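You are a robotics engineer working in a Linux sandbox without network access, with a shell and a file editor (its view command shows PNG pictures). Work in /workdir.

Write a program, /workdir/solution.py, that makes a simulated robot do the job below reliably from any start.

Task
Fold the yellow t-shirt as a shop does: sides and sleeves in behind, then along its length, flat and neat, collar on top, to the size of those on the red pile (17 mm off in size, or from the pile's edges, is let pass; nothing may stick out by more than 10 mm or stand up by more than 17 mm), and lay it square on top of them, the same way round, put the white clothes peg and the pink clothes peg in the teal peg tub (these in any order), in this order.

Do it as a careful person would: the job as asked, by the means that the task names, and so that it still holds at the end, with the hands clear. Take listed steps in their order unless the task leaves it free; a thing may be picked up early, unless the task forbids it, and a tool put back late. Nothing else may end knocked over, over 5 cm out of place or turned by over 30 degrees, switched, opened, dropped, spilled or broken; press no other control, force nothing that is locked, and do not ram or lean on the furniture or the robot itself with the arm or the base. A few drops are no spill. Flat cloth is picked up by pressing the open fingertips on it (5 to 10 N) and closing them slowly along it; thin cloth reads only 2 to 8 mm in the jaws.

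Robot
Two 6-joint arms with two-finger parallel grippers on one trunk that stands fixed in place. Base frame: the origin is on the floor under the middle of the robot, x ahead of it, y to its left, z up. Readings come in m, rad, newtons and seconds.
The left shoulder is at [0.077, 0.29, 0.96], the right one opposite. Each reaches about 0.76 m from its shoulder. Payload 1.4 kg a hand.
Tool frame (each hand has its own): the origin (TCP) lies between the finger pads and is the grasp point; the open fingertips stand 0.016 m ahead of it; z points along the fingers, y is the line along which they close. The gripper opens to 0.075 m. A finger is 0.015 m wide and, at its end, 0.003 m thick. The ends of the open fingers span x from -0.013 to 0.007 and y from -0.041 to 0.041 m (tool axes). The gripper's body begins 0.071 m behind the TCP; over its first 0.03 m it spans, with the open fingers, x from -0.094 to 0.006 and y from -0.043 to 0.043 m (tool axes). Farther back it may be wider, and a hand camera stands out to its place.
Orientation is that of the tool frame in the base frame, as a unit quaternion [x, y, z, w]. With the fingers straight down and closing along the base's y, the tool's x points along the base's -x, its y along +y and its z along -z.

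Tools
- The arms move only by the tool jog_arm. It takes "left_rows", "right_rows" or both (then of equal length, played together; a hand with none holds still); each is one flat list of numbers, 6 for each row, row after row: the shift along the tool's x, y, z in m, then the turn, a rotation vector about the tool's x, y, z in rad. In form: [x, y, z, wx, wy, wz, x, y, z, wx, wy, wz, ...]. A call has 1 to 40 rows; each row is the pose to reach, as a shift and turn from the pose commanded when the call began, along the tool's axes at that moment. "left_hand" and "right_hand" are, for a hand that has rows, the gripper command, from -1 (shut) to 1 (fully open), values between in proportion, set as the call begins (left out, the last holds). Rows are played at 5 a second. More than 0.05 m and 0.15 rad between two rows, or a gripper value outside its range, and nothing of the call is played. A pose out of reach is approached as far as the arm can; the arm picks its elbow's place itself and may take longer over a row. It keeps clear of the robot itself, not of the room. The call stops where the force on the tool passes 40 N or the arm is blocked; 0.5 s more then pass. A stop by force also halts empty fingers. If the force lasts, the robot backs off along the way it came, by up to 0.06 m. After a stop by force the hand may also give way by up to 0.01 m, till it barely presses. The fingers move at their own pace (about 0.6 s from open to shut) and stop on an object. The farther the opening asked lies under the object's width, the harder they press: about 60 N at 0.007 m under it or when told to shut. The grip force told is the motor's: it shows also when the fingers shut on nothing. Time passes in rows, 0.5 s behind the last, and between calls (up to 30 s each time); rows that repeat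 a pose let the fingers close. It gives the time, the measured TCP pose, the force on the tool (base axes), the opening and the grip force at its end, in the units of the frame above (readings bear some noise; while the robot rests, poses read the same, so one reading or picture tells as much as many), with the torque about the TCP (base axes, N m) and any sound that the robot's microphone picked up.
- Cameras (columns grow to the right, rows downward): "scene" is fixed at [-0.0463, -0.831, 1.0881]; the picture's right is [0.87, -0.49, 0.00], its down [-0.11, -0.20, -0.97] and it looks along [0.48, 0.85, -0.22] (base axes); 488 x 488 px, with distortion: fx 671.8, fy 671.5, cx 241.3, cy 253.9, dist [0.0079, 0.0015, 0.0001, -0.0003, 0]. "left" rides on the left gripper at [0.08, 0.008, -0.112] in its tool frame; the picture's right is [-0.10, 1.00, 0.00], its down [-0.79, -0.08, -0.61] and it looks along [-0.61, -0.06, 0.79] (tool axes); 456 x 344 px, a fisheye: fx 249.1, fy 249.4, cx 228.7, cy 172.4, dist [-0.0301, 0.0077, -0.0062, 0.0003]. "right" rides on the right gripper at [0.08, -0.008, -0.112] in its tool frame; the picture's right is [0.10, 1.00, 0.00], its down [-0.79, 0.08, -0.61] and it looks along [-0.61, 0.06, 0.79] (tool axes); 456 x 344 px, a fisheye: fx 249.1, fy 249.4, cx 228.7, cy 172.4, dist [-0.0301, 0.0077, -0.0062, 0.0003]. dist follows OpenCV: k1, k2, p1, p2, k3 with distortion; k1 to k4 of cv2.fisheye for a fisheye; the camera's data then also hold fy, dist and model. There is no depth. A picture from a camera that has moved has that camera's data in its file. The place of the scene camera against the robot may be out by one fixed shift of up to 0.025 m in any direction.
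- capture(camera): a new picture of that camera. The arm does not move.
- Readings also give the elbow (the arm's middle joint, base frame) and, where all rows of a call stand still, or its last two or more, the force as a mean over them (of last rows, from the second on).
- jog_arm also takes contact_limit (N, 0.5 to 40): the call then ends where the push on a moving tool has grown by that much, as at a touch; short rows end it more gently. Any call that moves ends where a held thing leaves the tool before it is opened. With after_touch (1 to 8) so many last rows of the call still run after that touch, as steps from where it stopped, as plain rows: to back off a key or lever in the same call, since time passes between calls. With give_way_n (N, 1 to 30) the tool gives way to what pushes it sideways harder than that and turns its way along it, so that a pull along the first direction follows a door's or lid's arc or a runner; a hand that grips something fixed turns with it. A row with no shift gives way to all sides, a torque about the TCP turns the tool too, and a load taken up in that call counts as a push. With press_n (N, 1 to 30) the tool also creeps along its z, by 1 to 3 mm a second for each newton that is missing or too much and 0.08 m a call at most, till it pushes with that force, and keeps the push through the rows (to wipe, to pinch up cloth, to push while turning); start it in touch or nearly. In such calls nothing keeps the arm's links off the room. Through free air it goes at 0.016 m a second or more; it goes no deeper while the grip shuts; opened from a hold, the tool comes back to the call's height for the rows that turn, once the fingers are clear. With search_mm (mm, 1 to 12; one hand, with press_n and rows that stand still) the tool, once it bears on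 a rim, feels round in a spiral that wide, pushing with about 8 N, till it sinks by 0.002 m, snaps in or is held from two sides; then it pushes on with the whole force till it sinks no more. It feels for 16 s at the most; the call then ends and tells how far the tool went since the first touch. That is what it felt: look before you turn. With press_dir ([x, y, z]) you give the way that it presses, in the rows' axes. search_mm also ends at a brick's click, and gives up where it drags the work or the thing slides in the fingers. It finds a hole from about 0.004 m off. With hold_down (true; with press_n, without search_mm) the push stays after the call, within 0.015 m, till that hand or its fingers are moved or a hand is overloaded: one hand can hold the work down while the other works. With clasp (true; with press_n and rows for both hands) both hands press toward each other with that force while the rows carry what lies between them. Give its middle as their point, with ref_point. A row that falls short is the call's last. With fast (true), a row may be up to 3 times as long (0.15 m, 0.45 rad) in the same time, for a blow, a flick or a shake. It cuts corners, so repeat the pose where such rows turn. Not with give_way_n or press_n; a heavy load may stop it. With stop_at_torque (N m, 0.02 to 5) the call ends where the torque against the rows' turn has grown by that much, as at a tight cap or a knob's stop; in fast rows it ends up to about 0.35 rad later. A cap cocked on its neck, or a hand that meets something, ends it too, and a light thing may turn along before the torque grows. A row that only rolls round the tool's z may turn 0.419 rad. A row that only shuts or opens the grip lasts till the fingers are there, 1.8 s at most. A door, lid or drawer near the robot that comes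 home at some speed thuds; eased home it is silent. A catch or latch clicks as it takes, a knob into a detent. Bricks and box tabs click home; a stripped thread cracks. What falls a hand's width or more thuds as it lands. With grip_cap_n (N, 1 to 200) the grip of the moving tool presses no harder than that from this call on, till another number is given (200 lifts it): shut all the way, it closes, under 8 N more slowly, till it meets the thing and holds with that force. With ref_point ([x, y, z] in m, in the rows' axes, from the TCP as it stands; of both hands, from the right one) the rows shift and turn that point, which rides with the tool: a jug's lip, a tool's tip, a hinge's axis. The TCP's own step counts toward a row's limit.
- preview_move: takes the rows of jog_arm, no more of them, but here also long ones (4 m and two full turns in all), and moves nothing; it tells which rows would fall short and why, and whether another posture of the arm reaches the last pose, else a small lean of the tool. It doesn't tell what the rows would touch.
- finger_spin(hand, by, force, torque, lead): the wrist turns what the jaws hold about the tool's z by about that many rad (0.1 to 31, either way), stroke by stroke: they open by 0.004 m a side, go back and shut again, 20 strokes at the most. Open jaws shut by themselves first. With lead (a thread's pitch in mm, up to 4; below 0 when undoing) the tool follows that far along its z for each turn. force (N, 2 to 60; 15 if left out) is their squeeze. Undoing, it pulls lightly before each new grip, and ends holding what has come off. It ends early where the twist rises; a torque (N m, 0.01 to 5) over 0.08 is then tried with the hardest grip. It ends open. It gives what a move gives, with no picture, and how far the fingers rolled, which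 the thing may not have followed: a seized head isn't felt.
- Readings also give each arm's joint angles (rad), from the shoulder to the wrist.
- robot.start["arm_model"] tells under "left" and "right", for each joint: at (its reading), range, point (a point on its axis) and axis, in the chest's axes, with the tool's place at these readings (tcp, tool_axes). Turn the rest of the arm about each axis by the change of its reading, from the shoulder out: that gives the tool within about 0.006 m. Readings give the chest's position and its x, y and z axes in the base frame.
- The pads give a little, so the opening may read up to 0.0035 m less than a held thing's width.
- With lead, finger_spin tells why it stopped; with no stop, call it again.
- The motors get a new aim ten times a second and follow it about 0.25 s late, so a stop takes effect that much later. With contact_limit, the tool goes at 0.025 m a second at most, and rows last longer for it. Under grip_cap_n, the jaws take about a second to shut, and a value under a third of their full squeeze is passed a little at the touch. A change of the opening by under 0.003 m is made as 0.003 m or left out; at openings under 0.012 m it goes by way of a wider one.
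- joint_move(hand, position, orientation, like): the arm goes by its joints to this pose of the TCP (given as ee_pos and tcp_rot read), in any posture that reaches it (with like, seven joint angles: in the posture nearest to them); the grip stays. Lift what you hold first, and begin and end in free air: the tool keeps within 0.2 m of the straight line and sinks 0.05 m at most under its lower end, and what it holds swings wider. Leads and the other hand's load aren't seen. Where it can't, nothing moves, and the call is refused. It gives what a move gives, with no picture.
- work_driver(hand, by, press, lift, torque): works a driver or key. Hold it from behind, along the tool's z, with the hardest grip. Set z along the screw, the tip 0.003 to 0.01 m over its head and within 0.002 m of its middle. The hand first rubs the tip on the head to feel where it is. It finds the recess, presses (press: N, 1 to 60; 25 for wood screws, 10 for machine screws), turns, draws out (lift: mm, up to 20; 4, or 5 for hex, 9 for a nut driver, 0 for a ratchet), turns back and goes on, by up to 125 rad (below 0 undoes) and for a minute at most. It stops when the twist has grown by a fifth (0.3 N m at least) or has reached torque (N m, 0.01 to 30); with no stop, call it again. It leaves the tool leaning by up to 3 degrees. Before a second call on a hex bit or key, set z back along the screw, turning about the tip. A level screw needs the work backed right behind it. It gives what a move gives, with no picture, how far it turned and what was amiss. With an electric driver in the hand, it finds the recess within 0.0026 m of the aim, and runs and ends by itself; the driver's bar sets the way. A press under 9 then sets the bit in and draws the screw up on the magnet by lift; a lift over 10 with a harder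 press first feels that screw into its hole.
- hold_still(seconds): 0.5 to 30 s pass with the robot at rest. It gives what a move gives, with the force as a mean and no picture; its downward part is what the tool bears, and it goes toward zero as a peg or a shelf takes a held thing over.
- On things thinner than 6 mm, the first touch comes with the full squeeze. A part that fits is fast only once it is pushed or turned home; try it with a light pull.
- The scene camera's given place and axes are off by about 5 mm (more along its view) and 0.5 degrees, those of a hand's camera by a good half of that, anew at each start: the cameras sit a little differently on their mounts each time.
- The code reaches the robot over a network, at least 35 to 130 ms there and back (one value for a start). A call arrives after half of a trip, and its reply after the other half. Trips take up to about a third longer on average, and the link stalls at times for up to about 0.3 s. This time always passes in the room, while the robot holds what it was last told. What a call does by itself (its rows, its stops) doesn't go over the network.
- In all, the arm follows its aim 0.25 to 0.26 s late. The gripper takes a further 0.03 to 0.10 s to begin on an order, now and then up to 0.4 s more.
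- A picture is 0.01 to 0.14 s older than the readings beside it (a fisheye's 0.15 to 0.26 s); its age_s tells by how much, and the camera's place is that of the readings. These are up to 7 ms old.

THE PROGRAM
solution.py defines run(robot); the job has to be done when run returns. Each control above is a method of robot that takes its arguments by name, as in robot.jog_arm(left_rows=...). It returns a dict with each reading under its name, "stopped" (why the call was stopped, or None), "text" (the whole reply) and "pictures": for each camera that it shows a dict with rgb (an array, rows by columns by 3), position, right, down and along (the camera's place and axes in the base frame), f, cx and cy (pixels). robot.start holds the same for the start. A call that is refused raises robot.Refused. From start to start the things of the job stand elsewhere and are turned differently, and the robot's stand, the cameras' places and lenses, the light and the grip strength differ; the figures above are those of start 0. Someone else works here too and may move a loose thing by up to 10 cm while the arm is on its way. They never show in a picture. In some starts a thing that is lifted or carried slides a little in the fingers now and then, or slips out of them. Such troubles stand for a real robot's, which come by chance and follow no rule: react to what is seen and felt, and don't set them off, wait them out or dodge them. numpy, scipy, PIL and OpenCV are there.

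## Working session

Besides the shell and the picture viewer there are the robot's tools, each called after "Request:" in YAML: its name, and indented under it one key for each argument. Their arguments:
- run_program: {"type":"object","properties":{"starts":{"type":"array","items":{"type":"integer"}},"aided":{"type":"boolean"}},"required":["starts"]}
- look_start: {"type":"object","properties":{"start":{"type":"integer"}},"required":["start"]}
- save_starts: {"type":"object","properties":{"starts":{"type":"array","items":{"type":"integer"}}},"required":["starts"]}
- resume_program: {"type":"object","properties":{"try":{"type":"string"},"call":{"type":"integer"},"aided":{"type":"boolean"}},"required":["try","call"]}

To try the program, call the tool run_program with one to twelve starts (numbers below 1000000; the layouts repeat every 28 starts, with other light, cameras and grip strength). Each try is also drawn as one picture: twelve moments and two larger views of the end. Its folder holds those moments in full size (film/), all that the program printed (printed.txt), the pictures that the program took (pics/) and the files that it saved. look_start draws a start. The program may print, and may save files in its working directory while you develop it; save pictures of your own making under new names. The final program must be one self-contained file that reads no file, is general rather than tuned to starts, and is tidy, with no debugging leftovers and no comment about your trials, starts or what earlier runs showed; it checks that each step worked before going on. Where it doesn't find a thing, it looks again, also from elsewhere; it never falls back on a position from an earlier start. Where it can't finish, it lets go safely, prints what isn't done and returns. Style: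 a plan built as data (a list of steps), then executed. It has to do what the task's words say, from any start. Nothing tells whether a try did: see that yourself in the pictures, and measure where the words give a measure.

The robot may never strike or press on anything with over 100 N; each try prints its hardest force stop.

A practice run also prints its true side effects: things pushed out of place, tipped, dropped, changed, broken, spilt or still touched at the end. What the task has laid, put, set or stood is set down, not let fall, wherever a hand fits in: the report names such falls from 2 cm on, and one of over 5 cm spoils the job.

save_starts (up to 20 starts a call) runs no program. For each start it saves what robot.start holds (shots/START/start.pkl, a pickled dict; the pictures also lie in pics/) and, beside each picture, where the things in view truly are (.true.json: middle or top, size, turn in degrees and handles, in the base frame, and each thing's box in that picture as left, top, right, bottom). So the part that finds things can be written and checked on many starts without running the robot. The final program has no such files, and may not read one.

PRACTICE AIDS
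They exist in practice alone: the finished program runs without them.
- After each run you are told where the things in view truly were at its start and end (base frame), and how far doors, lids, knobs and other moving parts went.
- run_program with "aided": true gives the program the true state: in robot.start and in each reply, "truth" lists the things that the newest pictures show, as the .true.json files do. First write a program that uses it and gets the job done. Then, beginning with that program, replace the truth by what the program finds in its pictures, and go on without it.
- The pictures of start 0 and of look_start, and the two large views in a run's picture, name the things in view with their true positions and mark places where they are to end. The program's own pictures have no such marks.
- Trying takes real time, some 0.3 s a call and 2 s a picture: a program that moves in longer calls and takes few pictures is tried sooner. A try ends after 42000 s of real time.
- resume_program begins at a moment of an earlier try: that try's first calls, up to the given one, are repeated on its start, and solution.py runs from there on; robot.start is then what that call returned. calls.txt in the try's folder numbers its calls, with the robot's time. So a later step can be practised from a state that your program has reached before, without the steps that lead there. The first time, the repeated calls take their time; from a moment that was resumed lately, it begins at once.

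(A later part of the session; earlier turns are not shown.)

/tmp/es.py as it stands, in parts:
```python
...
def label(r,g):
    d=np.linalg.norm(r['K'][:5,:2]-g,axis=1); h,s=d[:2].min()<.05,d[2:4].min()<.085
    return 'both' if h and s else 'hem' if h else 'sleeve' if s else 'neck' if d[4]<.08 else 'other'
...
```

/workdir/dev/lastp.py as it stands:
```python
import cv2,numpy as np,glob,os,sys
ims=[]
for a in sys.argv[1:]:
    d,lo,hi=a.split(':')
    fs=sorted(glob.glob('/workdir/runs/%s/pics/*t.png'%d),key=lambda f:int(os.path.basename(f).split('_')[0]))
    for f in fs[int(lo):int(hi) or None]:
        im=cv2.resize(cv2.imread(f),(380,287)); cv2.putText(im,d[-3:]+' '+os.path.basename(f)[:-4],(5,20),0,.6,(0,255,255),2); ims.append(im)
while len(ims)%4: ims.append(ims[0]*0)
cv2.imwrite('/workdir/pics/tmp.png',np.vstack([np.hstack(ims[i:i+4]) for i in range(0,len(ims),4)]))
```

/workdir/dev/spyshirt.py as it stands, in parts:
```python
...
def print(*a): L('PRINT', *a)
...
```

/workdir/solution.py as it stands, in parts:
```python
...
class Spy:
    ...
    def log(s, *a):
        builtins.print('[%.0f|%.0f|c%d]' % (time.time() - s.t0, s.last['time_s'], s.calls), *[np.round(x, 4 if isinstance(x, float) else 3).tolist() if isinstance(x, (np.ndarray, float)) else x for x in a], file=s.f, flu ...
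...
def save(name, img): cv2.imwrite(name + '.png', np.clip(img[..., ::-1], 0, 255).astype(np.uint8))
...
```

```bash
cd /workdir && cat src/[a-y]_*.py > solution.py && wc -l solution.py src/*.py && tail -30 runs/072_start330/printed.txt 2>/dev/null | cut -c1-250; ls runs/072_start330 | head
```

```text
  2277 solution.py
   229 src/a_geometry.py
   141 src/b_camera.py
   195 src/c_motion.py
   186 src/d_survey.py
   206 src/e_planner.py
   127 src/f_shapes.py
   131 src/g_scene.py
   128 src/h_hands.py
   133 src/i_sight.py
   233 src/j_spread.py
   151 src/k_fold.py
   213 src/l_stack.py
   146 src/m_pegs.py
    58 src/y_plan.py
  4554 total
move the pegs out of the way: the pink peg is not to be seen
Traceback (most recent call last):
  File "solution.py", line 2259, in execute
    step.action(*step.arguments)
    ~~~~~~~~~~~^^^^^^^^^^^^^^^^^
  File "solution.py", line 2158, in clear_away
    self.park(name)
    ~~~~~~~~~^^^^^^
  File "solution.py", line 2148, in park
    peg = self.scene.locate(name)
  File "solution.py", line 2317, in new
    r = old(self, *a, **k); tell(self, r, *a, **k); return r
  File "solution.py", line 1189, in locate
    raise Trouble(f"the {name} is not to be seen")
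<run_path>.Trouble: the pink peg is not to be seen

During handling of the above exception, another exception occurred:

Traceback (most recent call last):
  File "solution.py", line 2356, in run
    L('LEFT',execute(plan[:2]+[Step('grow',grow)]+plan[-2:],rig))
             ~~~~~~~^^^^^^^^^^^^^^^^^^^^^^^^^^^^^^^^^^^^^^^^^^^^
  File "solution.py", line 2266, in execute
    index, fresh_starts, misses = names.index(step.otherwise), fresh_starts + 1, 0
                                  ~~~~~~~~~~~^^^^^^^^^^^^^^^^
ValueError: 'spread the shirt' is not in list
calls.txt
film
film.png
log.txt
pics
printed.txt
solution.py
```

```bash
cd /workdir && cat src/m_pegs.py
```

```text
# ---------------------------------------------------------------- the pegs

PEG_GRASP, CRAMPED_PEG_GRASP = (Grasp(0.045, 0.0, 0.006, 0.03, berth=berth) for berth in (0.012, -0.004))


class Pegs:
    """Moves the clothes pegs out of the shirt's way, and later into their tub."""

    def __init__(self, rig, scene, hands):
        self.rig, self.scene, self.hands = rig, scene, hands
        self.parked = dict.fromkeys(PEGS, False)

    def ways(self, arm, peg, place, turn, height, twist=0.06):
        """The way of a peg to this place, no higher than the things between require."""
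        swing = arm.bearing(place) - arm.bearing(peg.centre)
        places = np.linspace(peg.centre, place, 12)
        closings = peg.turn + np.pi / 2 + np.linspace(0, swing + wrap(turn - peg.turn - swing, np.pi), len(places))
        heights = 0.04 + np.max([np.interp(block.gap(places), (0.045, 0.1), (block.top - TABLE, 0))
                                 for block in self.scene.blocks()], 0)
        stops = [(peg.centre, 0.0, closings[0], twist), *zip(places, heights, closings, np.linspace(0.3, 0.15, len(places))),
                 (place, height, closings[-1], 0.1)]
        return ways_through({arm: [station(*stop, tilt=0.4) for stop in stops]}, np.r_[0.02, [0.03] * 11, 0.013])

    def shift(self, name, options, lowering=lambda name, course: course):
        """Takes the peg along the first of the ways that can be followed; True if it was set down at its end."""
        hands, (options, again) = self.hands, itertools.tee(options)
        course = hands.plan(options, PEG_GRASP, name) or hands.plan(again, CRAMPED_PEG_GRASP, name)
        if course is None:
            raise Trouble(f"the {name} is out of reach")
        if not hands.take(course):
            return False
        arm, places = course.arms[0], course.ways[0].places
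        overhead = np.flatnonzero(norm(places[:, :2] - places[-1, :2]) < 0.001)[0]
        descent = hands.follow(course, overhead) and lowering(name, course)
        arrived = bool(descent) and hands.follow(descent)
        if not arrived and arm.width > HOLDS_CLOTH:
            self.rig.play(course.part([course.row]))
            hands.advance(course, HOLD_ROW)
        self.scene.survey.places[name] = arm.pose()[0][:2]
        hands.let_go([arm], PEG_GRASP.release)
        return arrived

    def intrusion(self, places):
        """How far these places lie within the part of the table that the shirt needs."""
        along = left_of(heading(self.scene.survey.table[0]))
        return (places - self.scene.pile.origin) @ along

    def can_fetch(self, arm, name, place, turn):
        """Whether the peg could be taken from this place once the shirt lies on the pile."""
        pile, tub = self.scene.things["pile"], self.scene.things["tub"]
        grown = Block(pile.centre, pile.turn, pile.half + 0.005, pile.top + FLAT_PACKET + STANDING_UP)
        ways = self.ways(arm, Block(place, turn, (0.0, 0.0), TABLE), tub.centre, tub.turn, 0.07)
        return Course(ways, self.scene.blocks(name) + [grown], PEG_GRASP).sound

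    def parking(self, name, peg):
        """Ways to free spots beside the pile or the tub; first to those from which the peg is easily fetched."""
        scene = self.scene
        spots = scene.spots(0.01, np.arange(0, np.pi, 0.2))
        spots = spots[(self.intrusion(spots.origin) < 0.2) & (scene.survey.margin(spots.origin) > 0.03)]
        rim = ((-0.04, 0), (0.04, 0), (0, -0.035), (0, 0.035), (0, 0), *itertools.product((-0.03, 0.03), (-0.015, 0.015)))
        room = np.min([scene.room(spots(x, y), name) for x, y in rim], 0)
        cost = worry(-self.intrusion(spots.origin) - 0.03, 0.04) + worry(room - 0.012, 0.008)
        for choosy, arm in itertools.product((True, False), self.rig.by_distance(scene.things["tub"].centre)):
            reach = arm.spare_pinch(spots.origin, spots.turn + np.pi / 2, 0.0)
            costs = np.where((room > 0.004) & (reach > 0), cost + worry(reach - 0.02, 0.01), np.inf)
            for _ in range(16):
                if np.isfinite(costs).any():
                    spot = spots[costs.argmin()]
                    costs[(norm(spots.origin - spot.origin) < 0.03) & (abs(spots.turn - spot.turn) < 0.7)] = np.inf
                    if not choosy or self.can_fetch(arm, name, spot.origin, spot.turn):
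                        yield self.ways(arm, peg, spot.origin, spot.turn, 0.002)

    def park(self, name):
        for turn in range(5):
            peg = self.scene.locate(name)
            aside = self.intrusion(peg.centre) < (0.1 if self.parked[name] else 0.0)
            if aside and (turn > 1 or any(self.can_fetch(arm, name, peg.centre, peg.turn) for arm in self.rig.arms)):
                return
            self.parked[name] = self.shift(name, self.parking(name, peg))
        raise Trouble(f"the {name} could not be moved aside")

    def clear_away(self, *names):
        """Lays these pegs down where the shirt will not sweep over them."""
        for name in names:
            self.park(name)

    def strays(self, sight):
        """The pegs that are seen beside the shirt, but not partly under it, and not where they were."""
        scene = self.scene
        for name, seen in sight.pegs.items():
            elsewhere = np.minimum(scene.things[name].gap(seen), scene.survey.margin(seen)) > 0.015
            if np.sum(elsewhere & (scene.gap(seen, *SIZES) > 0.03)) > 150:
                whole = max(cv2.minAreaRect(np.float32(seen * 1000))[1]) > 60
                if whole or norm(seen[::5, None] - sight.outline.points).min() > 0.008:
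                    yield name

    def contents(self, tub):
        """Where in the tub the pegs that it holds are seen."""
        grid = Grid(tub.centre, 0.07, 0.001)
        view = next(self.rig.look_round(self.rig.by_distance(tub.centre)[0], disc(tub.centre, 0.07), 1))
        colours, places = Colours(rectify(view, grid, 0.015)[0]), grid.all_places()
        found = {name: places[colours.in_tub[name] & (tub.gap(places) < -0.004)] for name in PEGS}
        return {name: seen.mean(0) for name, seen in found.items() if len(seen) > 150}

    def into_tub(self, peg, tub, contents):
        """Ways into the emptier half of the tub, the deepest first."""
        inside = Frame(tub.centre, tub.turn)
        half = inside(0.0, -np.copysign(0.01, sum(inside.local(place)[1] for place in contents.values())))
        for height, twist in itertools.product((0.01, 0.02, 0.035, 0.05), (0.06, 0.35)):
            for arm in self.rig.by_distance(tub.centre):
                nearer = inside(np.clip(inside.local(arm.base[:2]), [-0.012, -0.008], [0.012, 0.008]))
                for place in (half, nearer):
                    yield self.ways(arm, peg, place, tub.turn, height, twist)

    def tub_shift(self, view):
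        """The least shift of the tub that agrees with this view from above it."""
        tub = self.scene.things["tub"]
        grid = Grid(tub.centre, 0.15, 0.002)
        (image, quality), places = rectify(view, grid, tub.top - TABLE), grid.all_places()
        colours, inside = Colours(image), tub.gap(places) < 0
        votes = np.float32(quality > 0) * np.where(colours.things["tub"], 1, -1 * colours.table)
        agreement = cv2.filter2D(votes, -1, inside / inside.sum(), borderType=cv2.BORDER_CONSTANT)
        return min(places[agreement > agreement.max() - 0.02] - tub.centre, key=norm)

    def lowering(self, name, course):
        """The way down to where the tub is now; None if it is too far off."""
        arm, way, rows = course.arms[0], course.ways[0], np.r_[[course.row] * 2, course.row:course.length]
        shift = self.tub_shift(self.rig.snap(arm))
        self.scene.things["tub"].centre = self.scene.things["tub"].centre + shift
        shifted = Way(way.places[rows] + np.r_[shift, 0.0], way.closing[rows], way.twist[rows], tilt=way.tilt[rows])
        descent = Course({arm: shifted}, self.scene.blocks(name))
        if descent.sound and norm(shift) < 0.04:
            return descent
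        return course if norm(shift) < 0.012 else None

    def put_in_tub(self, name):
        for _ in range(6):
            tub = self.scene.locate("tub")
            contents = self.contents(tub)
            if name in contents:
                del self.scene.things[name]
                return
            self.shift(name, self.into_tub(self.scene.locate(name), tub, contents), self.lowering)
        raise Trouble(f"the {name} could not be put into the tub")
```

```bash
cd /workdir && cat src/g_scene.py && cat src/b_camera.py | sed -n 60,141p
```

```text
# ---------------------------------------------------------------- the things on the table

PEGS = ("white peg", "pink peg")
SIZES = {"white peg": (0.07, 0.021, 0.016), "pink peg": (0.07, 0.021, 0.016), "tub": (0.11, 0.075, 0.04)}
FOLDED, PILE_HEIGHT = np.array([0.189, 0.229]), 0.042


def long_axis(outline):
    m = cv2.moments(np.float32(outline) * 1000)
    return np.arctan2(2 * m["mu11"], m["mu20"] - m["mu02"]) / 2


def shared_outline(views, grid, height, colour):
    """The outline, at this height, of what has the colour in every view that sees it."""
    mask, seen = True, False
    for view in views:
        image, quality = rectify(view, grid, height)
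        mask, seen = mask & (colour(Colours(image)) | (quality <= 0)), seen | (quality > 0)
    mask = ndimage.binary_opening(mask & seen, iterations=2)
    if mask.sum() * grid.cell**2 < 0.002:
        raise Trouble("a thing is not where it was seen before")
    return Outline(mask, grid)


class Scene:
    """Where the things lie, and where the table is free."""

    def __init__(self, rig):
        self.rig, self.survey = rig, Survey(rig)
        self.things = {}
        self.pile = self.shirt = None
        self.shirt_views = []

    def explore(self):
        self.survey = Survey(self.rig)
        self.survey.run()
        self.map_table()
        self.map_surroundings()
        self.find_pile()
        for name in SIZES:
            self.locate(name)

    def map_table(self):
        """Finds the shirt, and beyond it where the table's other things begin."""
        grid = Grid((0.45, 0.25), 0.75, 0.01)
        places = grid.all_places()[self.survey.margin(grid.all_places()) > 0.03]
        counts = np.zeros((len(places), 3))
        for view in self.survey.views:
            colours = Colours(view.image())
            masks = np.dstack([view.clear(), colours.table, colours.shirt]) & view.clear()[..., None]
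            at = np.clip(view.pixels(on_plane(places, 0.0)), 0, [455, 343]).astype(int)
            counts += masks[at[:, 1], at[:, 0]]
        seen, bare, yellow = counts.T
        shirt = (yellow > 0.5 * seen) & (yellow > 3)
        if not shirt.any():
            raise Trouble("the yellow shirt is not in sight")
        table = Frame(np.median(places[shirt], axis=0), self.survey.table[0])
        self.shirt = disc(table.origin, 0.17)
        along = table.local(places)[:, 1]
        taken = np.sort(np.r_[along[(bare < 0.3 * seen) & (along > 0.3) & (places[:, 0] > 0.22)], [0.7] * 9])
        self.things["others"] = Block(table(0.0, taken[8] + 0.49), table.turn, (1.0, 0.5), TABLE + 0.3)

    def map_surroundings(self):
        """Leaves room for furniture at the table's right end, and drops the postures that come too near anything."""
        turn, front, right = self.survey.table[:3]
        self.things["furniture"] = Block(Frame((0.0, 0.0), turn)(front + 0.575, right - 0.35), turn, (0.3, 0.3), TABLE + 0.11)
        for arm, columns in self.rig.outlooks.items():
            balls = bodies(arm.base, columns[0])[3]
            clear = (np.minimum(self.things["others"].gap(balls), self.things["furniture"].gap(balls)) - BALLS).min(1) > 0.02
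            self.rig.outlooks[arm] = [column[clear] for column in columns]

    def find_pile(self):
        place = self.survey.places["pile"]
        for arm in self.rig.by_distance(place):
            views = self.rig.look_round(arm, disc(place, 0.17), 3)
            outline = shared_outline(views, Grid(place, 0.2, 0.001), 0.025, lambda colours: colours.things["pile"])
            collar = outline.find(COLLAR)[0]
            if outline.agreement(COLLAR, collar, 0.003) > 0.75:
                self.pile = Frame(Packet(outline, collar.turn).frame.origin, collar.turn)
                self.things["pile"] = Block(self.pile.origin, collar.turn, FOLDED / 2, TABLE + PILE_HEIGHT)
                return
        raise Trouble("the collar of the red pile is not to be seen")

    def sightings(self, name, place):
        """Outlines of the thing: from near this place, then from all around, then with less heed to the table's colour."""
        for radius, strictness in ((0.07, 0.6), (0.3, 0.6), (0.07, 0.2)):
            for arm in self.rig.by_distance(place):
                for view in self.rig.look_round(arm, disc(place, radius), 3):
                    for outline in find_landmark(view, Colours(view.image()), name, strictness):
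                        if self.on_table(centroid(outline)) and self.things["pile"].gap(centroid(outline)) > 0.008:
                            yield outline

    def locate(self, name):
        """Looks for a peg or the tub, first where it last was, till it is seen from close by."""
        for _ in range(4):
            last = self.survey.places[name]
            outline = next(self.sightings(name, last), None)
            if outline is None:
                break
            place = self.survey.places[name] = centroid(outline)
            if norm(place - last) < 0.03:
                size = np.array(SIZES[name])
                self.things[name] = Block(place, long_axis(outline), size[:2] / 2, TABLE + size[2])
                return self.things[name]
        raise Trouble(f"the {name} is not to be seen")

    def on_table(self, places):
        return (self.survey.margin(places) > -0.02) & (self.things["others"].gap(places) > -0.02)

    def level(self, places):
        """The height of what lies under all of these places, or None at the pile's edge."""
        gaps = self.things["pile"].gap(np.array(places))
        return 0.0 if gaps.min() > 0.012 else PILE_HEIGHT if gaps.max() < -0.012 else None

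    def blocks(self, *but):
        return [block for name, block in self.things.items() if name not in but]

    def gap(self, places, *but):
        return np.min([block.gap(places) for block in self.blocks(*but) + TRUNK[:1]], 0)

    def room(self, places, *but):
        """How far these places are from the table's edges, the robot and the things."""
        return np.minimum(self.survey.margin(places), self.gap(places, *but))

    def spots(self, step, turns):
        """Frames all over the table."""
        places = Grid((0.45, 0.1), 0.65, step).all_places().reshape(-1, 2)
        places = places[self.on_table(places)]
        return Frame(np.repeat(places, len(turns), 0), np.tile(turns, len(places)))


        self.shirt = (blue < -0.4) & (red > 0.02) & (red < 0.12 - 0.26 * blue)
        self.print = (blue < -0.3) & (red > 0.17 - 0.26 * blue)
        self.things = {"white peg": (light > 1.3 * level) & (abs(red) < 0.13) & (abs(blue) < 0.15),
                       "pink peg": (red > 0.12) & (blue > 0.08),
                       "tub": red < -0.55,
                       "pile": (red > 0.27) & (blue > -0.04)}
        self.in_tub = {"white peg": (light > level) & (abs(red) < 0.16) & (abs(blue + 0.04) < 0.15), "pink peg": red > 0.2}


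class View:
    """A hand camera's picture, placed by the arm's present calibration."""

    def __init__(self, arm, rgb):
        self.arm, self.rgb, self.lens = arm, rgb, arm.lens
        self.q, self.way, self.shut = arm.read.copy(), arm.way.copy(), arm.width < 0.03
        self.nudge = np.zeros(6)
        self.place()

    def place(self):
        position, axes = self.arm.camera_at(self.q, self.way)
        self.position, self.axes = position + self.nudge[:3], rot_of(self.nudge[3:]) @ axes

    def clear(self):
        return clear_pixels(self.arm.side, self.shut)

    def image(self):
        """The picture, white-balanced on the grey body of the gripper."""
        grey = self.rgb[305:, 180:280].reshape(-1, 3).mean(0) + 4
        return (self.rgb * np.clip(grey[1] / grey, 0.87, 1.15)).astype(np.float32)

    def pixels(self, points):
        return self.lens.pixels((points - self.position) @ self.axes)

    def ground(self, pixels, height=0.0):
        rays = self.lens.rays(pixels) @ self.axes.T
        reach = (TABLE + height - self.position[2]) / np.minimum(rays[..., 2], -1e-3)
        return self.position[:2] + rays[..., :2] * reach[..., None]


class Grid:
    """A square raster on the table, seen from above: x runs up its rows and y to the left."""

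    def __init__(self, centre, half, cell):
        self.centre, self.cell, self.size = np.asarray(centre, float)[:2], cell, 2 * int(half / cell) + 1

    def places(self, pixels):
        return self.centre - (np.asarray(pixels, float)[..., ::-1] - self.size // 2) * self.cell

    def pixels(self, places):
        return ((self.centre - np.asarray(places)[..., :2]) / self.cell + self.size // 2)[..., ::-1]

    def all_places(self):
        return self.places(np.stack(np.meshgrid(np.arange(self.size), np.arange(self.size)), -1))

    def sample(self, raster, places):
        at = np.clip(np.round(self.pixels(places)).astype(int), 0, self.size - 1)
        return raster[at[..., 1], at[..., 0]]


def rectify(view, grid, height):
    """A view laid out on the grid, and how good it is at each place."""
    points = on_plane(grid.all_places(), height)
    at = view.pixels(points).astype(np.float32)
    inside = np.minimum(cv2.distanceTransform(view.clear().astype(np.uint8), cv2.DIST_L2, 3) / 10, 1)
    offset = view.position - points
    quality = cv2.remap(inside, at, None, cv2.INTER_LINEAR) * offset[..., 2]**2 / norm(offset)**3
    return cv2.remap(view.image(), at, None, cv2.INTER_CUBIC).clip(0), quality


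def top_view(views, grid, height):
    """The views merged on the grid with their exposures matched, and where any of them sees."""
    merged, weights = np.zeros((grid.size, grid.size, 3)), np.zeros((grid.size, grid.size))
    for view in views:
        image, quality = rectify(view, grid, height)
        shared = (quality > 0.3) & (weights > 0.3**10)
        if shared.sum() > 200:
            image *= np.median(merged[shared].sum(1) / (image[shared].sum(1) + 1))
        weights += quality**10
        merged += (image - merged) * (quality**10 / (weights + 1e-40))[..., None]
    return merged.astype(np.float32), weights > 1e-20
```

```bash
cd /workdir && sed -n 1,110p src/d_survey.py; tail -15 runs/072_start330/log.txt | cut -c1-220; python3 dev/lastp.py 072_start330:-12:0
```

```text
# ---------------------------------------------------------------- survey and calibration

# name: height of its middle, least and greatest area seen from above, share of table around it, weight
LANDMARKS = {"white peg": (0.0115, 4e-4, 3e-3, 0.7, 1.0), "pink peg": (0.0075, 4e-4, 3e-3, 0.7, 1.0),
             "tub": (0.023, 5e-3, 2.5e-2, 0.4, 0.5), "pile": (0.021, 3e-2, 8e-2, 0.4, 0.3)}


def find_landmark(view, colours, name, strictness=1.0):
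    """Outlines, on the table, of what this view shows whole that could be the thing; the largest first."""
    height, least, most, surround, _ = LANDMARKS[name]
    mask = cv2.morphologyEx(colours.things[name].astype(np.uint8), cv2.MORPH_CLOSE, np.ones((5, 5)))
    for contour in sorted(cv2.findContours(mask, cv2.RETR_EXTERNAL, cv2.CHAIN_APPROX_NONE)[0], key=len, reverse=True):
        pixels = contour[:, 0]
        if len(pixels) < 25 or not view.clear()[pixels[:, 1], pixels[:, 0]].all():
            continue
        outline = cv2.convexHull(view.ground(pixels, height).astype(np.float32))[:, 0]
        if not least < cv2.contourArea(outline) < most or norm(outline.mean(0) - [0.5, 0.0]) > 0.7:
            continue
        body = cv2.fillConvexPoly(np.zeros_like(mask), cv2.convexHull(contour), 1)
        ring = cv2.dilate(body, np.ones((13, 13))) > cv2.dilate(body, np.ones((7, 7)))
        if colours.table[ring].mean() > surround * strictness:
            yield outline


def centroid(outline):
    m = cv2.moments(np.float32(outline) * 1000)
    return np.array([m["m10"], m["m01"]]) / m["m00"] / 1000


def find_table_edge(view, colours):
    """Pixels on the rim of the table."""
    labels, _ = ndimage.label(ndimage.binary_opening(colours.table, iterations=2))
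    table = ((np.bincount(labels.ravel()) > 1500)[labels] & (labels > 0)).astype(np.uint8)
    if not table.any():
        return np.zeros((0, 2))
    pixels = np.vstack([c[:, 0] for c in cv2.findContours(table, cv2.RETR_EXTERNAL, cv2.CHAIN_APPROX_NONE)[0]])
    places = view.ground(pixels)
    far = norm(places - view.position[:2])
    hull = cv2.convexHull(places[far < max(1.5, far.min() + 0.1)].astype(np.float32))
    things = colours.shirt | colours.things["tub"] | colours.things["pile"]
    usable = view.clear() & (cv2.dilate(things.astype(np.uint8), np.ones((11, 11))) == 0)
    kept = np.flatnonzero((far < 0.9) & usable[pixels[:, 1], pixels[:, 0]])[::6]
    pixels = pixels[[i for i in kept if cv2.pointPolygonTest(hull, places[i].tolist(), True) < 0.012]]
    if not len(pixels):
        return np.zeros((0, 2))
    slope = np.stack(np.gradient(cv2.GaussianBlur(table.astype(np.float32), (0, 0), 3))[::-1], -1)
    normals, steps = unit(slope[pixels[:, 1], pixels[:, 0]]), np.arange(-4, 4.1, 0.5)
    across = (pixels[:, None] + normals[:, None] * steps[:, None]).astype(np.float32)
    profile = cv2.remap(colours.smooth, across, None, cv2.INTER_LINEAR, borderMode=cv2.BORDER_REPLICATE)
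    change = (np.diff(profile, axis=1)**2).sum(2)**2 + 1e-9
    return pixels + normals * (change @ (steps[1:] - 0.25) / change.sum(1))[:, None]


class Survey:
    """Fits the table's edges, the things on it and both arms' errors to many views at once."""

    def __init__(self, rig):
        self.rig, self.views = rig, []
        self.table = None  # turn, front edge, right edge, back edge, thickness
        self.places = {}

    def add(self, view):
        colours = Colours(view.image())
        view.rim = view.lens.rays(find_table_edge(view, colours))
        view.marks = {name: unit((above(centroid(outline), LANDMARKS[name][0]) - view.position) @ view.axes)
                      for name in LANDMARKS for outline in itertools.islice(find_landmark(view, colours, name), 1)}
        self.views.append(view)

    def guess(self):
        for name, (height, *_) in LANDMARKS.items():
            seen = [v.ground(v.lens.pixels(v.marks[name]), height) for v in self.views if name in v.marks]
            if seen:
                self.places[name] = np.median(seen, axis=0)
        rim = np.vstack([v.ground(v.lens.pixels(v.rim)) for v in self.views])
        bins = np.arange(-1.5, 1.5, 0.01)

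        def votes(values):
            return ndimage.gaussian_filter1d(np.histogram(values, bins)[0].astype(float), 1.5)

        turn = max(np.arange(-0.5, 1.1, 0.01), key=lambda a: (votes(rim @ heading(a))**2).sum()
                   + (votes(rim @ left_of(heading(a)))**2).sum())
        depth, along = rim @ heading(turn), rim @ left_of(heading(turn))
        middle = np.mean(list(self.places.values()), axis=0) @ heading(turn)
        front, back = bins[votes(depth[depth < middle]).argmax()], bins[votes(depth[depth > middle + 0.3]).argmax()]
        right = bins[votes(along[(depth > front + 0.08) & (depth < back - 0.08)]).argmax()]
        self.table = np.array([turn, front, right, back, 0.02])

    def misfit(self, view, twist, scene, lines=None):
        """Pixel errors of one view, their weights, and the table edge that each rim pixel lies on."""
        position, axes = view.position + twist[:3], rot_of(twist[3:]) @ view.axes
        inward = np.r_[heading(scene[0]), 0]
        along = np.array([-inward[1], inward[0], 0])
        outward, offsets = np.array([-inward, -along, inward]), scene[1:4] * [-1, -1, 1]
        anchors = outward * offsets[:, None] + UP * (TABLE - scene[4] * (outward @ position > offsets))[:, None]
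        errors = view.rim @ axes.T @ unit(np.cross(anchors - position, [along, inward, along])).T
        lines = abs(errors).argmin(1) if lines is None else lines
        errors, weights = [errors[np.arange(len(lines)), lines]], [np.full(len(lines), 0.4)]
        for i, name in enumerate(self.places):
            if name in view.marks:
                point = above(scene[5 + 2 * i:7 + 2 * i], LANDMARKS[name][0])
                errors.append(unit((point - position) @ axes) - view.marks[name])
                weights.append(np.full(3, LANDMARKS[name][4]))
        return np.concatenate(errors) * view.lens.focal[0], np.concatenate(weights), lines

    @staticmethod
    def sensitivity(view):
        """How the camera's place and turn change with each of its arm's errors."""
        points, axes, tool = skeleton(view.arm.base, view.q)
        joints = np.c_[np.cross(axes, view.position - points), axes]
        return np.vstack([joints, np.c_[tool.T, 0 * tool], np.c_[0 * tool, tool.T],
[138|114|c104]   course r 32 23 1.3 
[143|120|c109]   pinch True [18.5] [[-3.0, 2.0, -0.0]]
[147|123|c110]   follow True [18.5] [[-2.0, 1.0, 75.0]]
[149|124|c111]   follow True [18.5] [[0.0, -1.0, 1.0]]
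[149|124|c111]   open from [18.5]
[155|131|c115]   at white peg [0.447, -0.215] 1.28
[155|131|c115]   course l 22 1280 10.3 l:gap2@13=10 l:gap1@11=7 l:gap5@11=6
[155|131|c115]   course r 22 31 0.6 
[159|136|c118]   at pink peg [0.491, 0.048] 0.53
[161|138|c119]   course r 23 51 2.4 
[161|138|c119]   course r 29 31 0.7 
[166|144|c124]   pinch True [18.5] [[-1.0, 2.0, 3.0]]
[169|147|c125]   follow True [18.5] [[-3.0, 1.0, 72.0]]
[171|149|c126]   follow True [18.5] [[-0.0, 1.0, 11.0]]
[171|149|c126]   open from [18.5]
```

View /workdir/pics/tmp.png

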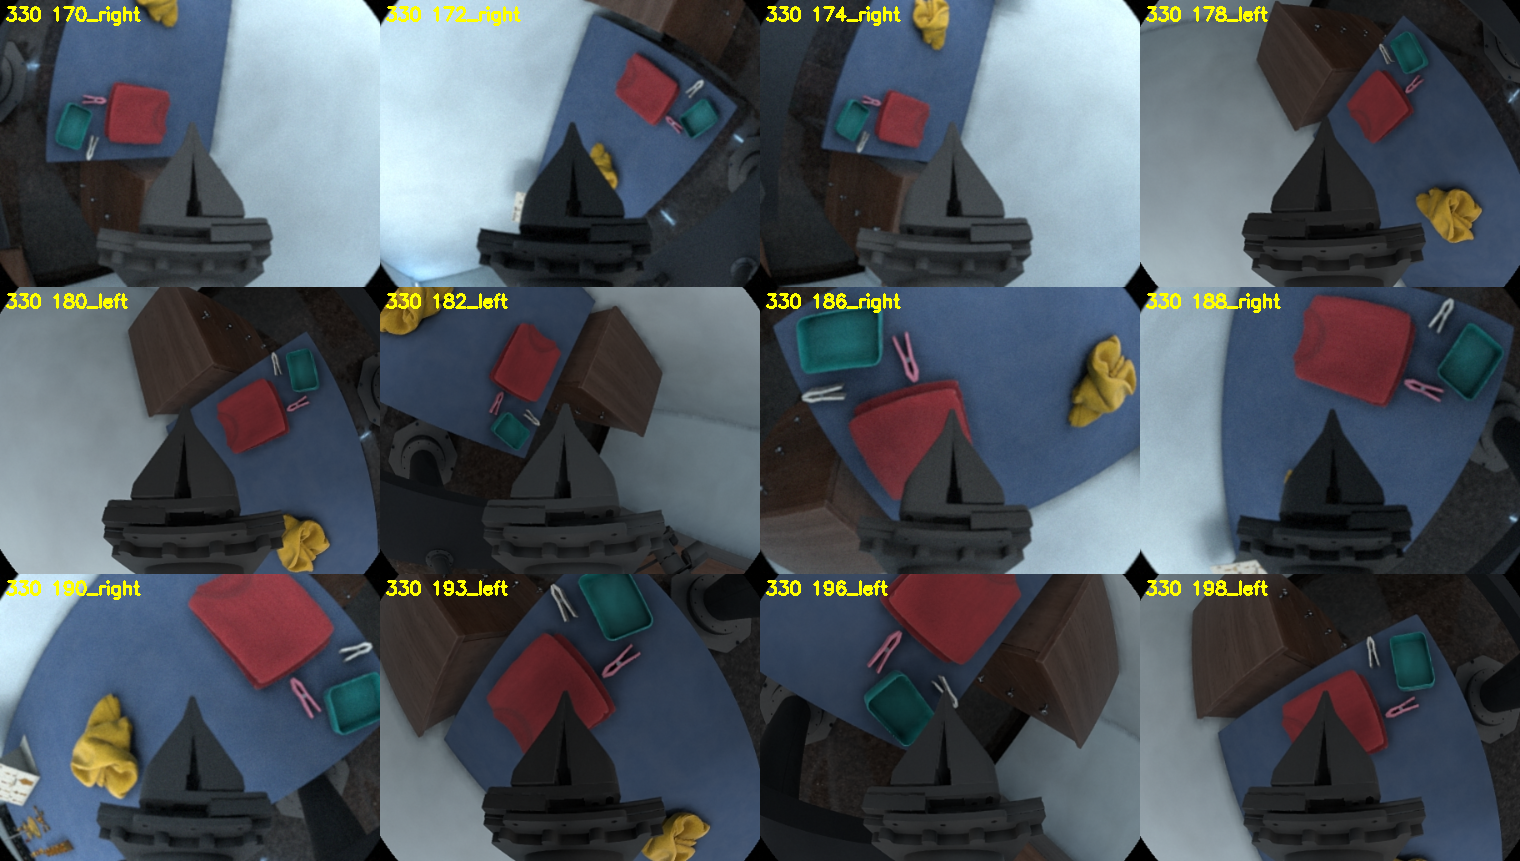

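```bash
cd /workdir && sed -n 40,68p src/b_camera.py; ls runs/072_start330/pics | tail -40 | tr '\n' ' '; cat src/y_plan.py
```

```text
        return local[..., :2] * (angle * self.stretch(angle) / r)[..., None] * self.focal + self.centre

    def rays(self, pixels):
        xy = (np.asarray(pixels, float) - self.centre) / self.focal
        angle = r = norm(xy) + 1e-12
        for _ in range(5):
            angle = r / self.stretch(angle)
        return np.concatenate([xy * (np.sin(angle) / r)[..., None], np.cos(angle)[..., None]], -1)


class Colours:
    """Masks of the things' colours in a white-balanced image."""

    def __init__(self, image):
        self.smooth = cv2.GaussianBlur(image, (0, 0), 0.7) + 4
        red = np.log(self.smooth[..., 0] / self.smooth[..., 1])
        blue = np.log(self.smooth[..., 2] / self.smooth[..., 1])
        light = self.smooth.mean(2)
        self.table = (blue - red > 0.3) & (blue > 0.12) & (red < -0.08) & (red > -0.42) & (light > 30)
        level = np.median(light[self.table]) if self.table.any() else 110
        self.shirt = (blue < -0.4) & (red > 0.02) & (red < 0.12 - 0.26 * blue)
        self.print = (blue < -0.3) & (red > 0.17 - 0.26 * blue)
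        self.things = {"white peg": (light > 1.3 * level) & (abs(red) < 0.13) & (abs(blue) < 0.15),
                       "pink peg": (red > 0.12) & (blue > 0.08),
                       "tub": red < -0.55,
                       "pile": (red > 0.27) & (blue > -0.04)}
        self.in_tub = {"white peg": (light > level) & (abs(red) < 0.16) & (abs(blue + 0.04) < 0.15), "pink peg": red > 0.2}


136_right.json 136_right.png 140_left.json 140_left.png 154_right.json 154_right.png 156_right.json 156_right.png 158_right.json 158_right.png 162_left.json 162_left.png 164_left.json 164_left.png 166_left.json 166_left.png 170_right.json 170_right.png 172_right.json 172_right.png 174_right.json 174_right.png 178_left.json 178_left.png 180_left.json 180_left.png 182_left.json 182_left.png 186_right.json 186_right.png 188_right.json 188_right.png 190_right.json 190_right.png 193_left.json 193_left.png 196_left.json 196_left.png 198_left.json 198_left.png # ---------------------------------------------------------------- the plan

MOST_FRESH_STARTS, MOST_MISSES = 30, 2


class Step:
    """One step of the plan. If it fails, the plan goes on from the step named `otherwise`, or ends."""

    def __init__(self, name, action, *arguments, otherwise=None):
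        self.name, self.action, self.arguments, self.otherwise = name, action, arguments, otherwise


def make_plan(rig):
    scene = Scene(rig)
    hands, eyes = Hands(rig, scene), Eyes(rig, scene)
    pegs = Pegs(rig, scene, hands)
    spreader = Spreader(rig, scene, hands, eyes, pegs)
    folder = Folder(rig, scene, hands, eyes, spreader)
    stacker = Stacker(rig, scene, hands, eyes, folder)
    inspector = Inspector(rig, scene, folder, stacker)
    find, spread = "find the things", "spread the shirt"
    return [Step(find, scene.explore, otherwise=find),
            Step("move the pegs out of the way", pegs.clear_away, *PEGS, otherwise=spread),
            Step(spread, spreader.spread, otherwise=spread),
            Step("fold in the first side", folder.fold_first_side, otherwise=spread),
            Step("fold in the second side", folder.fold_second_side, otherwise=spread),
            Step("fold in the second sleeve", folder.fold_second_sleeve, otherwise=spread),
            Step("fold it along its length", folder.fold_length, otherwise=spread),
            Step("lay it on the pile", stacker.stack, otherwise=spread),
            Step("see that it lies neat on the pile", inspector.inspect, otherwise=spread),
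            *(Step(f"put the {peg} in the tub", pegs.put_in_tub, peg) for peg in PEGS)]


def execute(plan, rig):
    """Does the steps in their order; gives those that are not done."""
    names, index, fresh_starts, misses = [step.name for step in plan], 0, 0, 0
    while index < len(plan):
        step = plan[index]
        try:
            step.action(*step.arguments)
            index, misses = index + 1, 0
        except (Trouble, ValueError, TypeError, IndexError) as trouble:
            print(f"{step.name}: {trouble}")
            if isinstance(trouble, Miss) and misses < MOST_MISSES:
                misses += 1
            elif step.otherwise and fresh_starts < MOST_FRESH_STARTS and rig.time < PATIENCE:
                index, fresh_starts, misses = names.index(step.otherwise), fresh_starts + 1, 0
            else:
                break
    return names[index:]


def run(robot):
    rig = Rig(robot)
    left_undone = execute(make_plan(rig), rig)
    for arm in rig.arms:
        rig.rest(arm)
    print("Not done: " + ", ".join(left_undone) if left_undone else "Done.")
```

```bash
cd /workdir && cat > dev/pinkm.py <<'EOF'
import sys, numpy as np, cv2
from PIL import Image
ns={}
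exec(open('solution.py').read(), ns)
tiles=[]
for f in sys.argv[1:]:
    rgb=np.array(Image.open(f).convert('RGB'))
    grey = rgb[305:, 180:280].reshape(-1, 3).mean(0) + 4
    im=(rgb * np.clip(grey[1] / grey, 0.87, 1.15)).astype(np.float32)
    c=ns['Colours'](im)
    red=np.log(c.smooth[...,0]/c.smooth[...,1]); blue=np.log(c.smooth[...,2]/c.smooth[...,1])
    m=np.dstack([c.things['pink peg'],c.things['pile'],c.table]).astype(np.uint8)*255
    d=np.clip((blue-0.3*red)*600+128,0,255).astype(np.uint8)*(red>0.12)
    p=c.things['pile']
    print(f[-14:], 'pile red',np.percentile(red[p],[5,50,95]).round(2),'blue',np.percentile(blue[p],[5,50,95,99]).round(2))
    tiles.append(np.vstack([rgb,m,np.dstack([d]*3)]))
Image.fromarray(np.hstack(tiles)).save('pics/tmp.png')
EOF
python3 dev/pinkm.py runs/072_start330/pics/{186_right,188_right,190_right,196_left}.png
```

```text
/186_right.png pile red [0.39 0.89 0.99] blue [0.05 0.09 0.17 0.22]
/188_right.png pile red [0.46 0.97 1.02] blue [0.04 0.07 0.15 0.2 ]
/190_right.png pile red [0.47 0.96 1.  ] blue [0.03 0.06 0.14 0.19]
s/196_left.png pile red [0.46 0.96 1.01] blue [0.06 0.08 0.15 0.21]
```

View /workdir/pics/tmp.png

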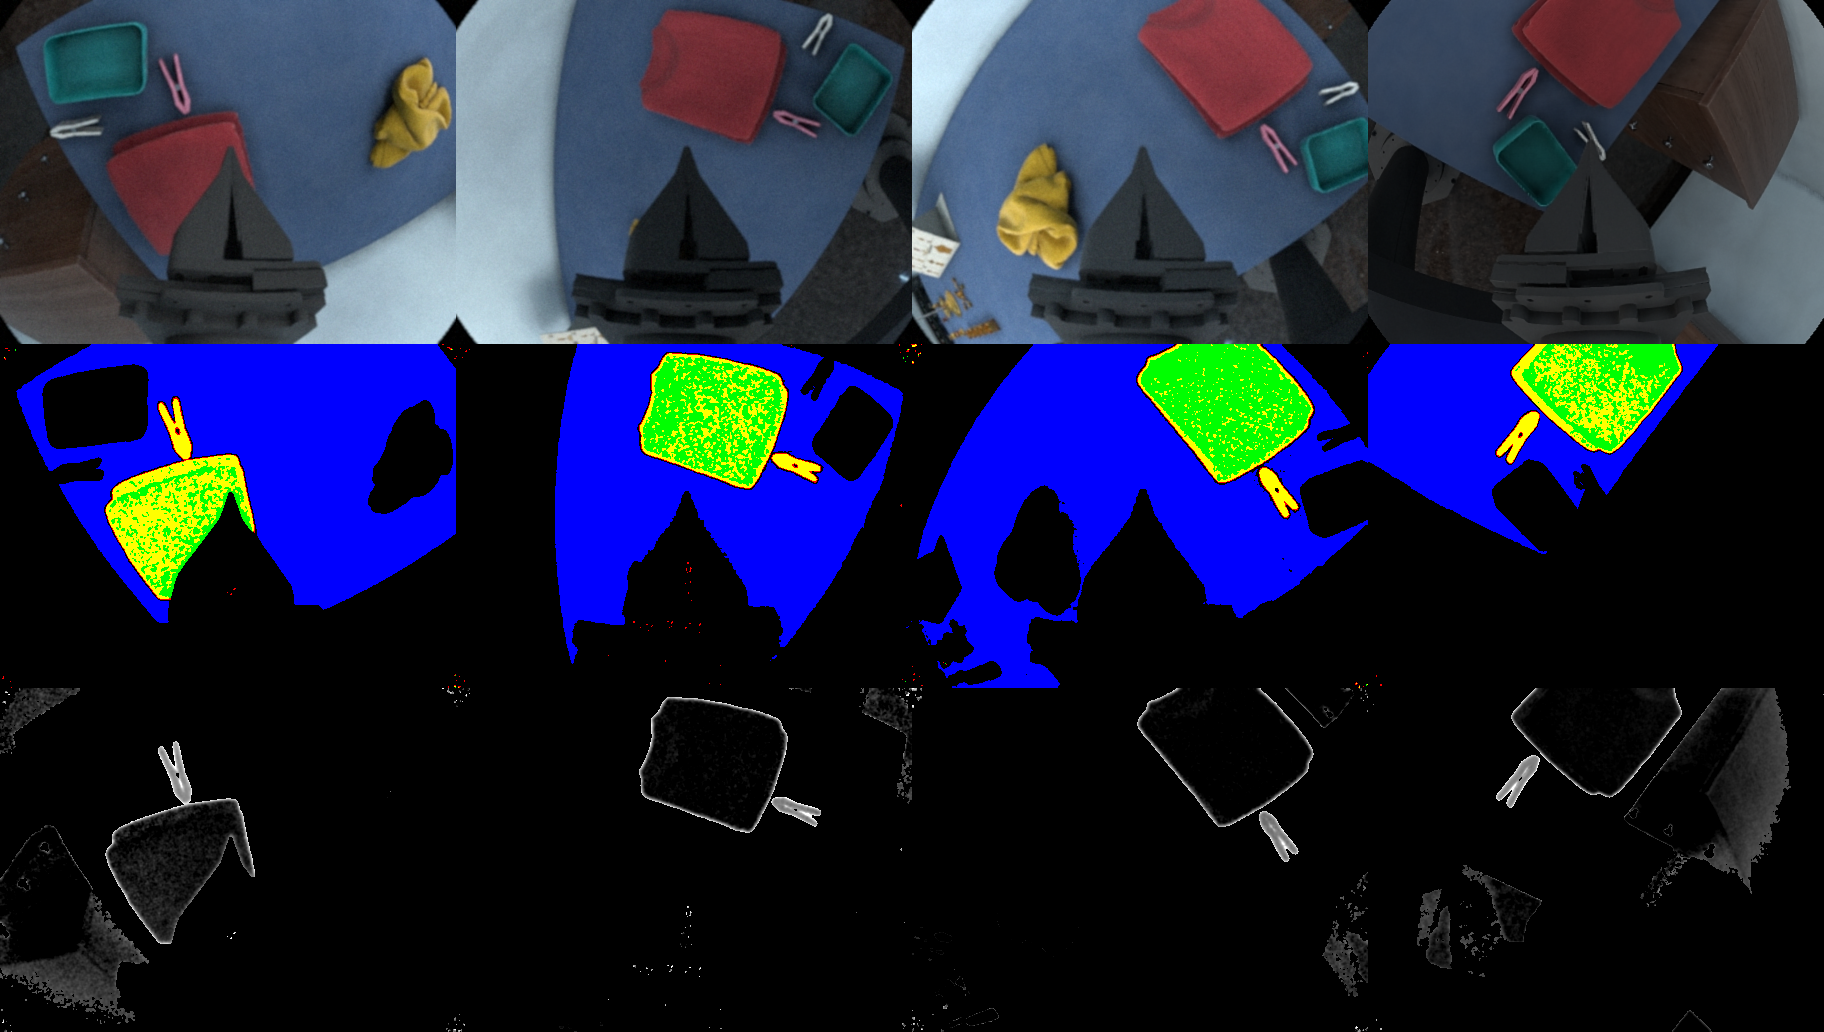

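```bash
cd /workdir && grep -n 'things\["pile"\]\|things\[name\]' src/*.py | grep -i colour | cut -c1-200; cat > dev/pinks.py <<'EOF'
import sys, glob, numpy as np, cv2, random
from scipy import ndimage
from PIL import Image
ns={}
exec(open('solution.py').read(), ns)
random.seed(1)
for d in sorted(glob.glob('runs/0[67]?_start*'))[-70:]:
    fs=[f for f in sorted(glob.glob(d+'/pics/*.png')) if 'scene' not in f][:40]
    for side in ('left','right'):
        P=[];Q=[];keep=[];rim=[]
        for f in [f for f in fs if side in f][:10]:
            rgb=np.array(Image.open(f).convert('RGB'))
            grey = rgb[305:, 180:280].reshape(-1, 3).mean(0) + 4
            im=(rgb * np.clip(grey[1] / grey, 0.87, 1.15)).astype(np.float32)
            c=ns['Colours'](im)
            red=np.log(c.smooth[...,0]/c.smooth[...,1]); blue=np.log(c.smooth[...,2]/c.smooth[...,1])
            old=(red>0.12)&(blue>0.08)
            deep=ndimage.binary_opening((red>0.6)&(blue>-0.04)&(blue<0.3*red-0.08),iterations=2)
            new=old&~ndimage.maximum_filter(deep,9)
            lab,n=ndimage.label(cv2.morphologyEx((old|c.things['pile']).astype(np.uint8),cv2.MORPH_CLOSE,np.ones((5,5))))
            for i,s in enumerate(ndimage.find_objects(lab)):
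                if (s[0].stop-s[0].start)*(s[1].stop-s[1].start)<100: continue
                m=lab==i+1
                ring=cv2.dilate(m.astype(np.uint8),np.ones((13,13)))>cv2.dilate(m.astype(np.uint8),np.ones((7,7)))
                if c.table[ring].mean()<0.7: continue
                if 80<m.sum()<1300: P.append((np.percentile(red[m],90),np.percentile((blue-.3*red)[m],10))); keep.append(new[m].sum()/old[m].sum())
                elif m.sum()>3000: Q.append((np.median(red[m]),np.median((blue-.3*red)[m]))); rim.append(new[m].sum())
        if P and Q: print(d[5:],side[0],'peg',np.max(P,0)[0].round(2),np.min(P,0)[1].round(2),'keep',round(min(keep),2),'pile',np.min(Q,0)[0].round(2),np.max(Q,0)[1].round(2),'rim',max(rim))
EOF
python3 dev/pinks.py > /tmp/pinks.txt; wc -l /tmp/pinks.txt; sort -k7 -n /tmp/pinks.txt | head -8; echo; sort -k12 -n -r /tmp/pinks.txt | head -8; echo; sort -k4 -n -r /tmp/pinks.txt | head -4; sort -k9 -n /tmp/pinks.txt | head -4
```

```text
src/d_survey.py:11:    mask = cv2.morphologyEx(colours.things[name].astype(np.uint8), cv2.MORPH_CLOSE, np.ones((5, 5)))
src/d_survey.py:40:    things = colours.shirt | colours.things["tub"] | colours.things["pile"]
src/g_scene.py:76:            outline = shared_outline(views, Grid(place, 0.2, 0.001), 0.025, lambda colours: colours.things["pile"])
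src/i_sight.py:34:        self.pegs = {name: outline.grid.all_places()[ndimage.binary_opening(colours.things[name] & near)] for name in PEGS}
104 /tmp/pinks.txt
069_start363 l peg 0.85 -0.17 keep 0.0 pile 0.71 -0.14 rim 46
069_start367 l peg 0.83 -0.21 keep 0.0 pile 0.71 -0.12 rim 26
070_start403 r peg 0.9 -0.17 keep 0.0 pile 0.73 -0.15 rim 114
072_start363 l peg 0.84 -0.17 keep 0.0 pile 0.71 -0.14 rim 42
070_start406 r peg 0.91 -0.19 keep 0.01 pile 0.77 -0.15 rim 14
070_start409 r peg 0.94 -0.2 keep 0.01 pile 0.67 -0.13 rim 93
070_start404 l peg 0.84 -0.16 keep 0.04 pile 0.68 -0.13 rim 67
069_start362 l peg 0.95 -0.2 keep 0.05 pile 0.74 -0.12 rim 2

069_start359 r peg 0.49 0.04 keep 1.0 pile 0.74 -0.1 rim 565
072_start400 r peg 0.73 -0.04 keep 1.0 pile 0.72 -0.16 rim 456
071_start400 r peg 0.72 -0.03 keep 1.0 pile 0.72 -0.16 rim 434
070_start410 r peg 0.57 0.01 keep 1.0 pile 0.61 -0.1 rim 429
068_start351 l peg 0.59 0.0 keep 1.0 pile 0.72 -0.13 rim 360
068_start336 l peg 0.58 0.02 keep 1.0 pile 0.67 -0.11 rim 334
069_start362 r peg 0.84 -0.14 keep 0.6 pile 0.69 -0.1 rim 280
069_start359 l peg 0.56 0.02 keep 1.0 pile 0.67 -0.08 rim 280

062_start320 l peg 1.0 -0.21 keep 0.07 pile 0.88 -0.2 rim 0
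067_start320 l peg 0.99 -0.21 keep 0.07 pile 0.8 -0.18 rim 0
066_start320 l peg 0.99 -0.21 keep 0.07 pile 0.8 -0.18 rim 3
065_start320 l peg 0.99 -0.21 keep 0.07 pile 0.88 -0.2 rim 0
070_start410 r peg 0.57 0.01 keep 1.0 pile 0.61 -0.1 rim 429
068_start330 r peg 0.58 -0.03 keep 1.0 pile 0.65 -0.14 rim 204
068_start332 l peg 0.52 0.04 keep 1.0 pile 0.65 -0.13 rim 64
072_start330 r peg 0.59 -0.03 keep 1.0 pile 0.65 -0.14 rim 222
```

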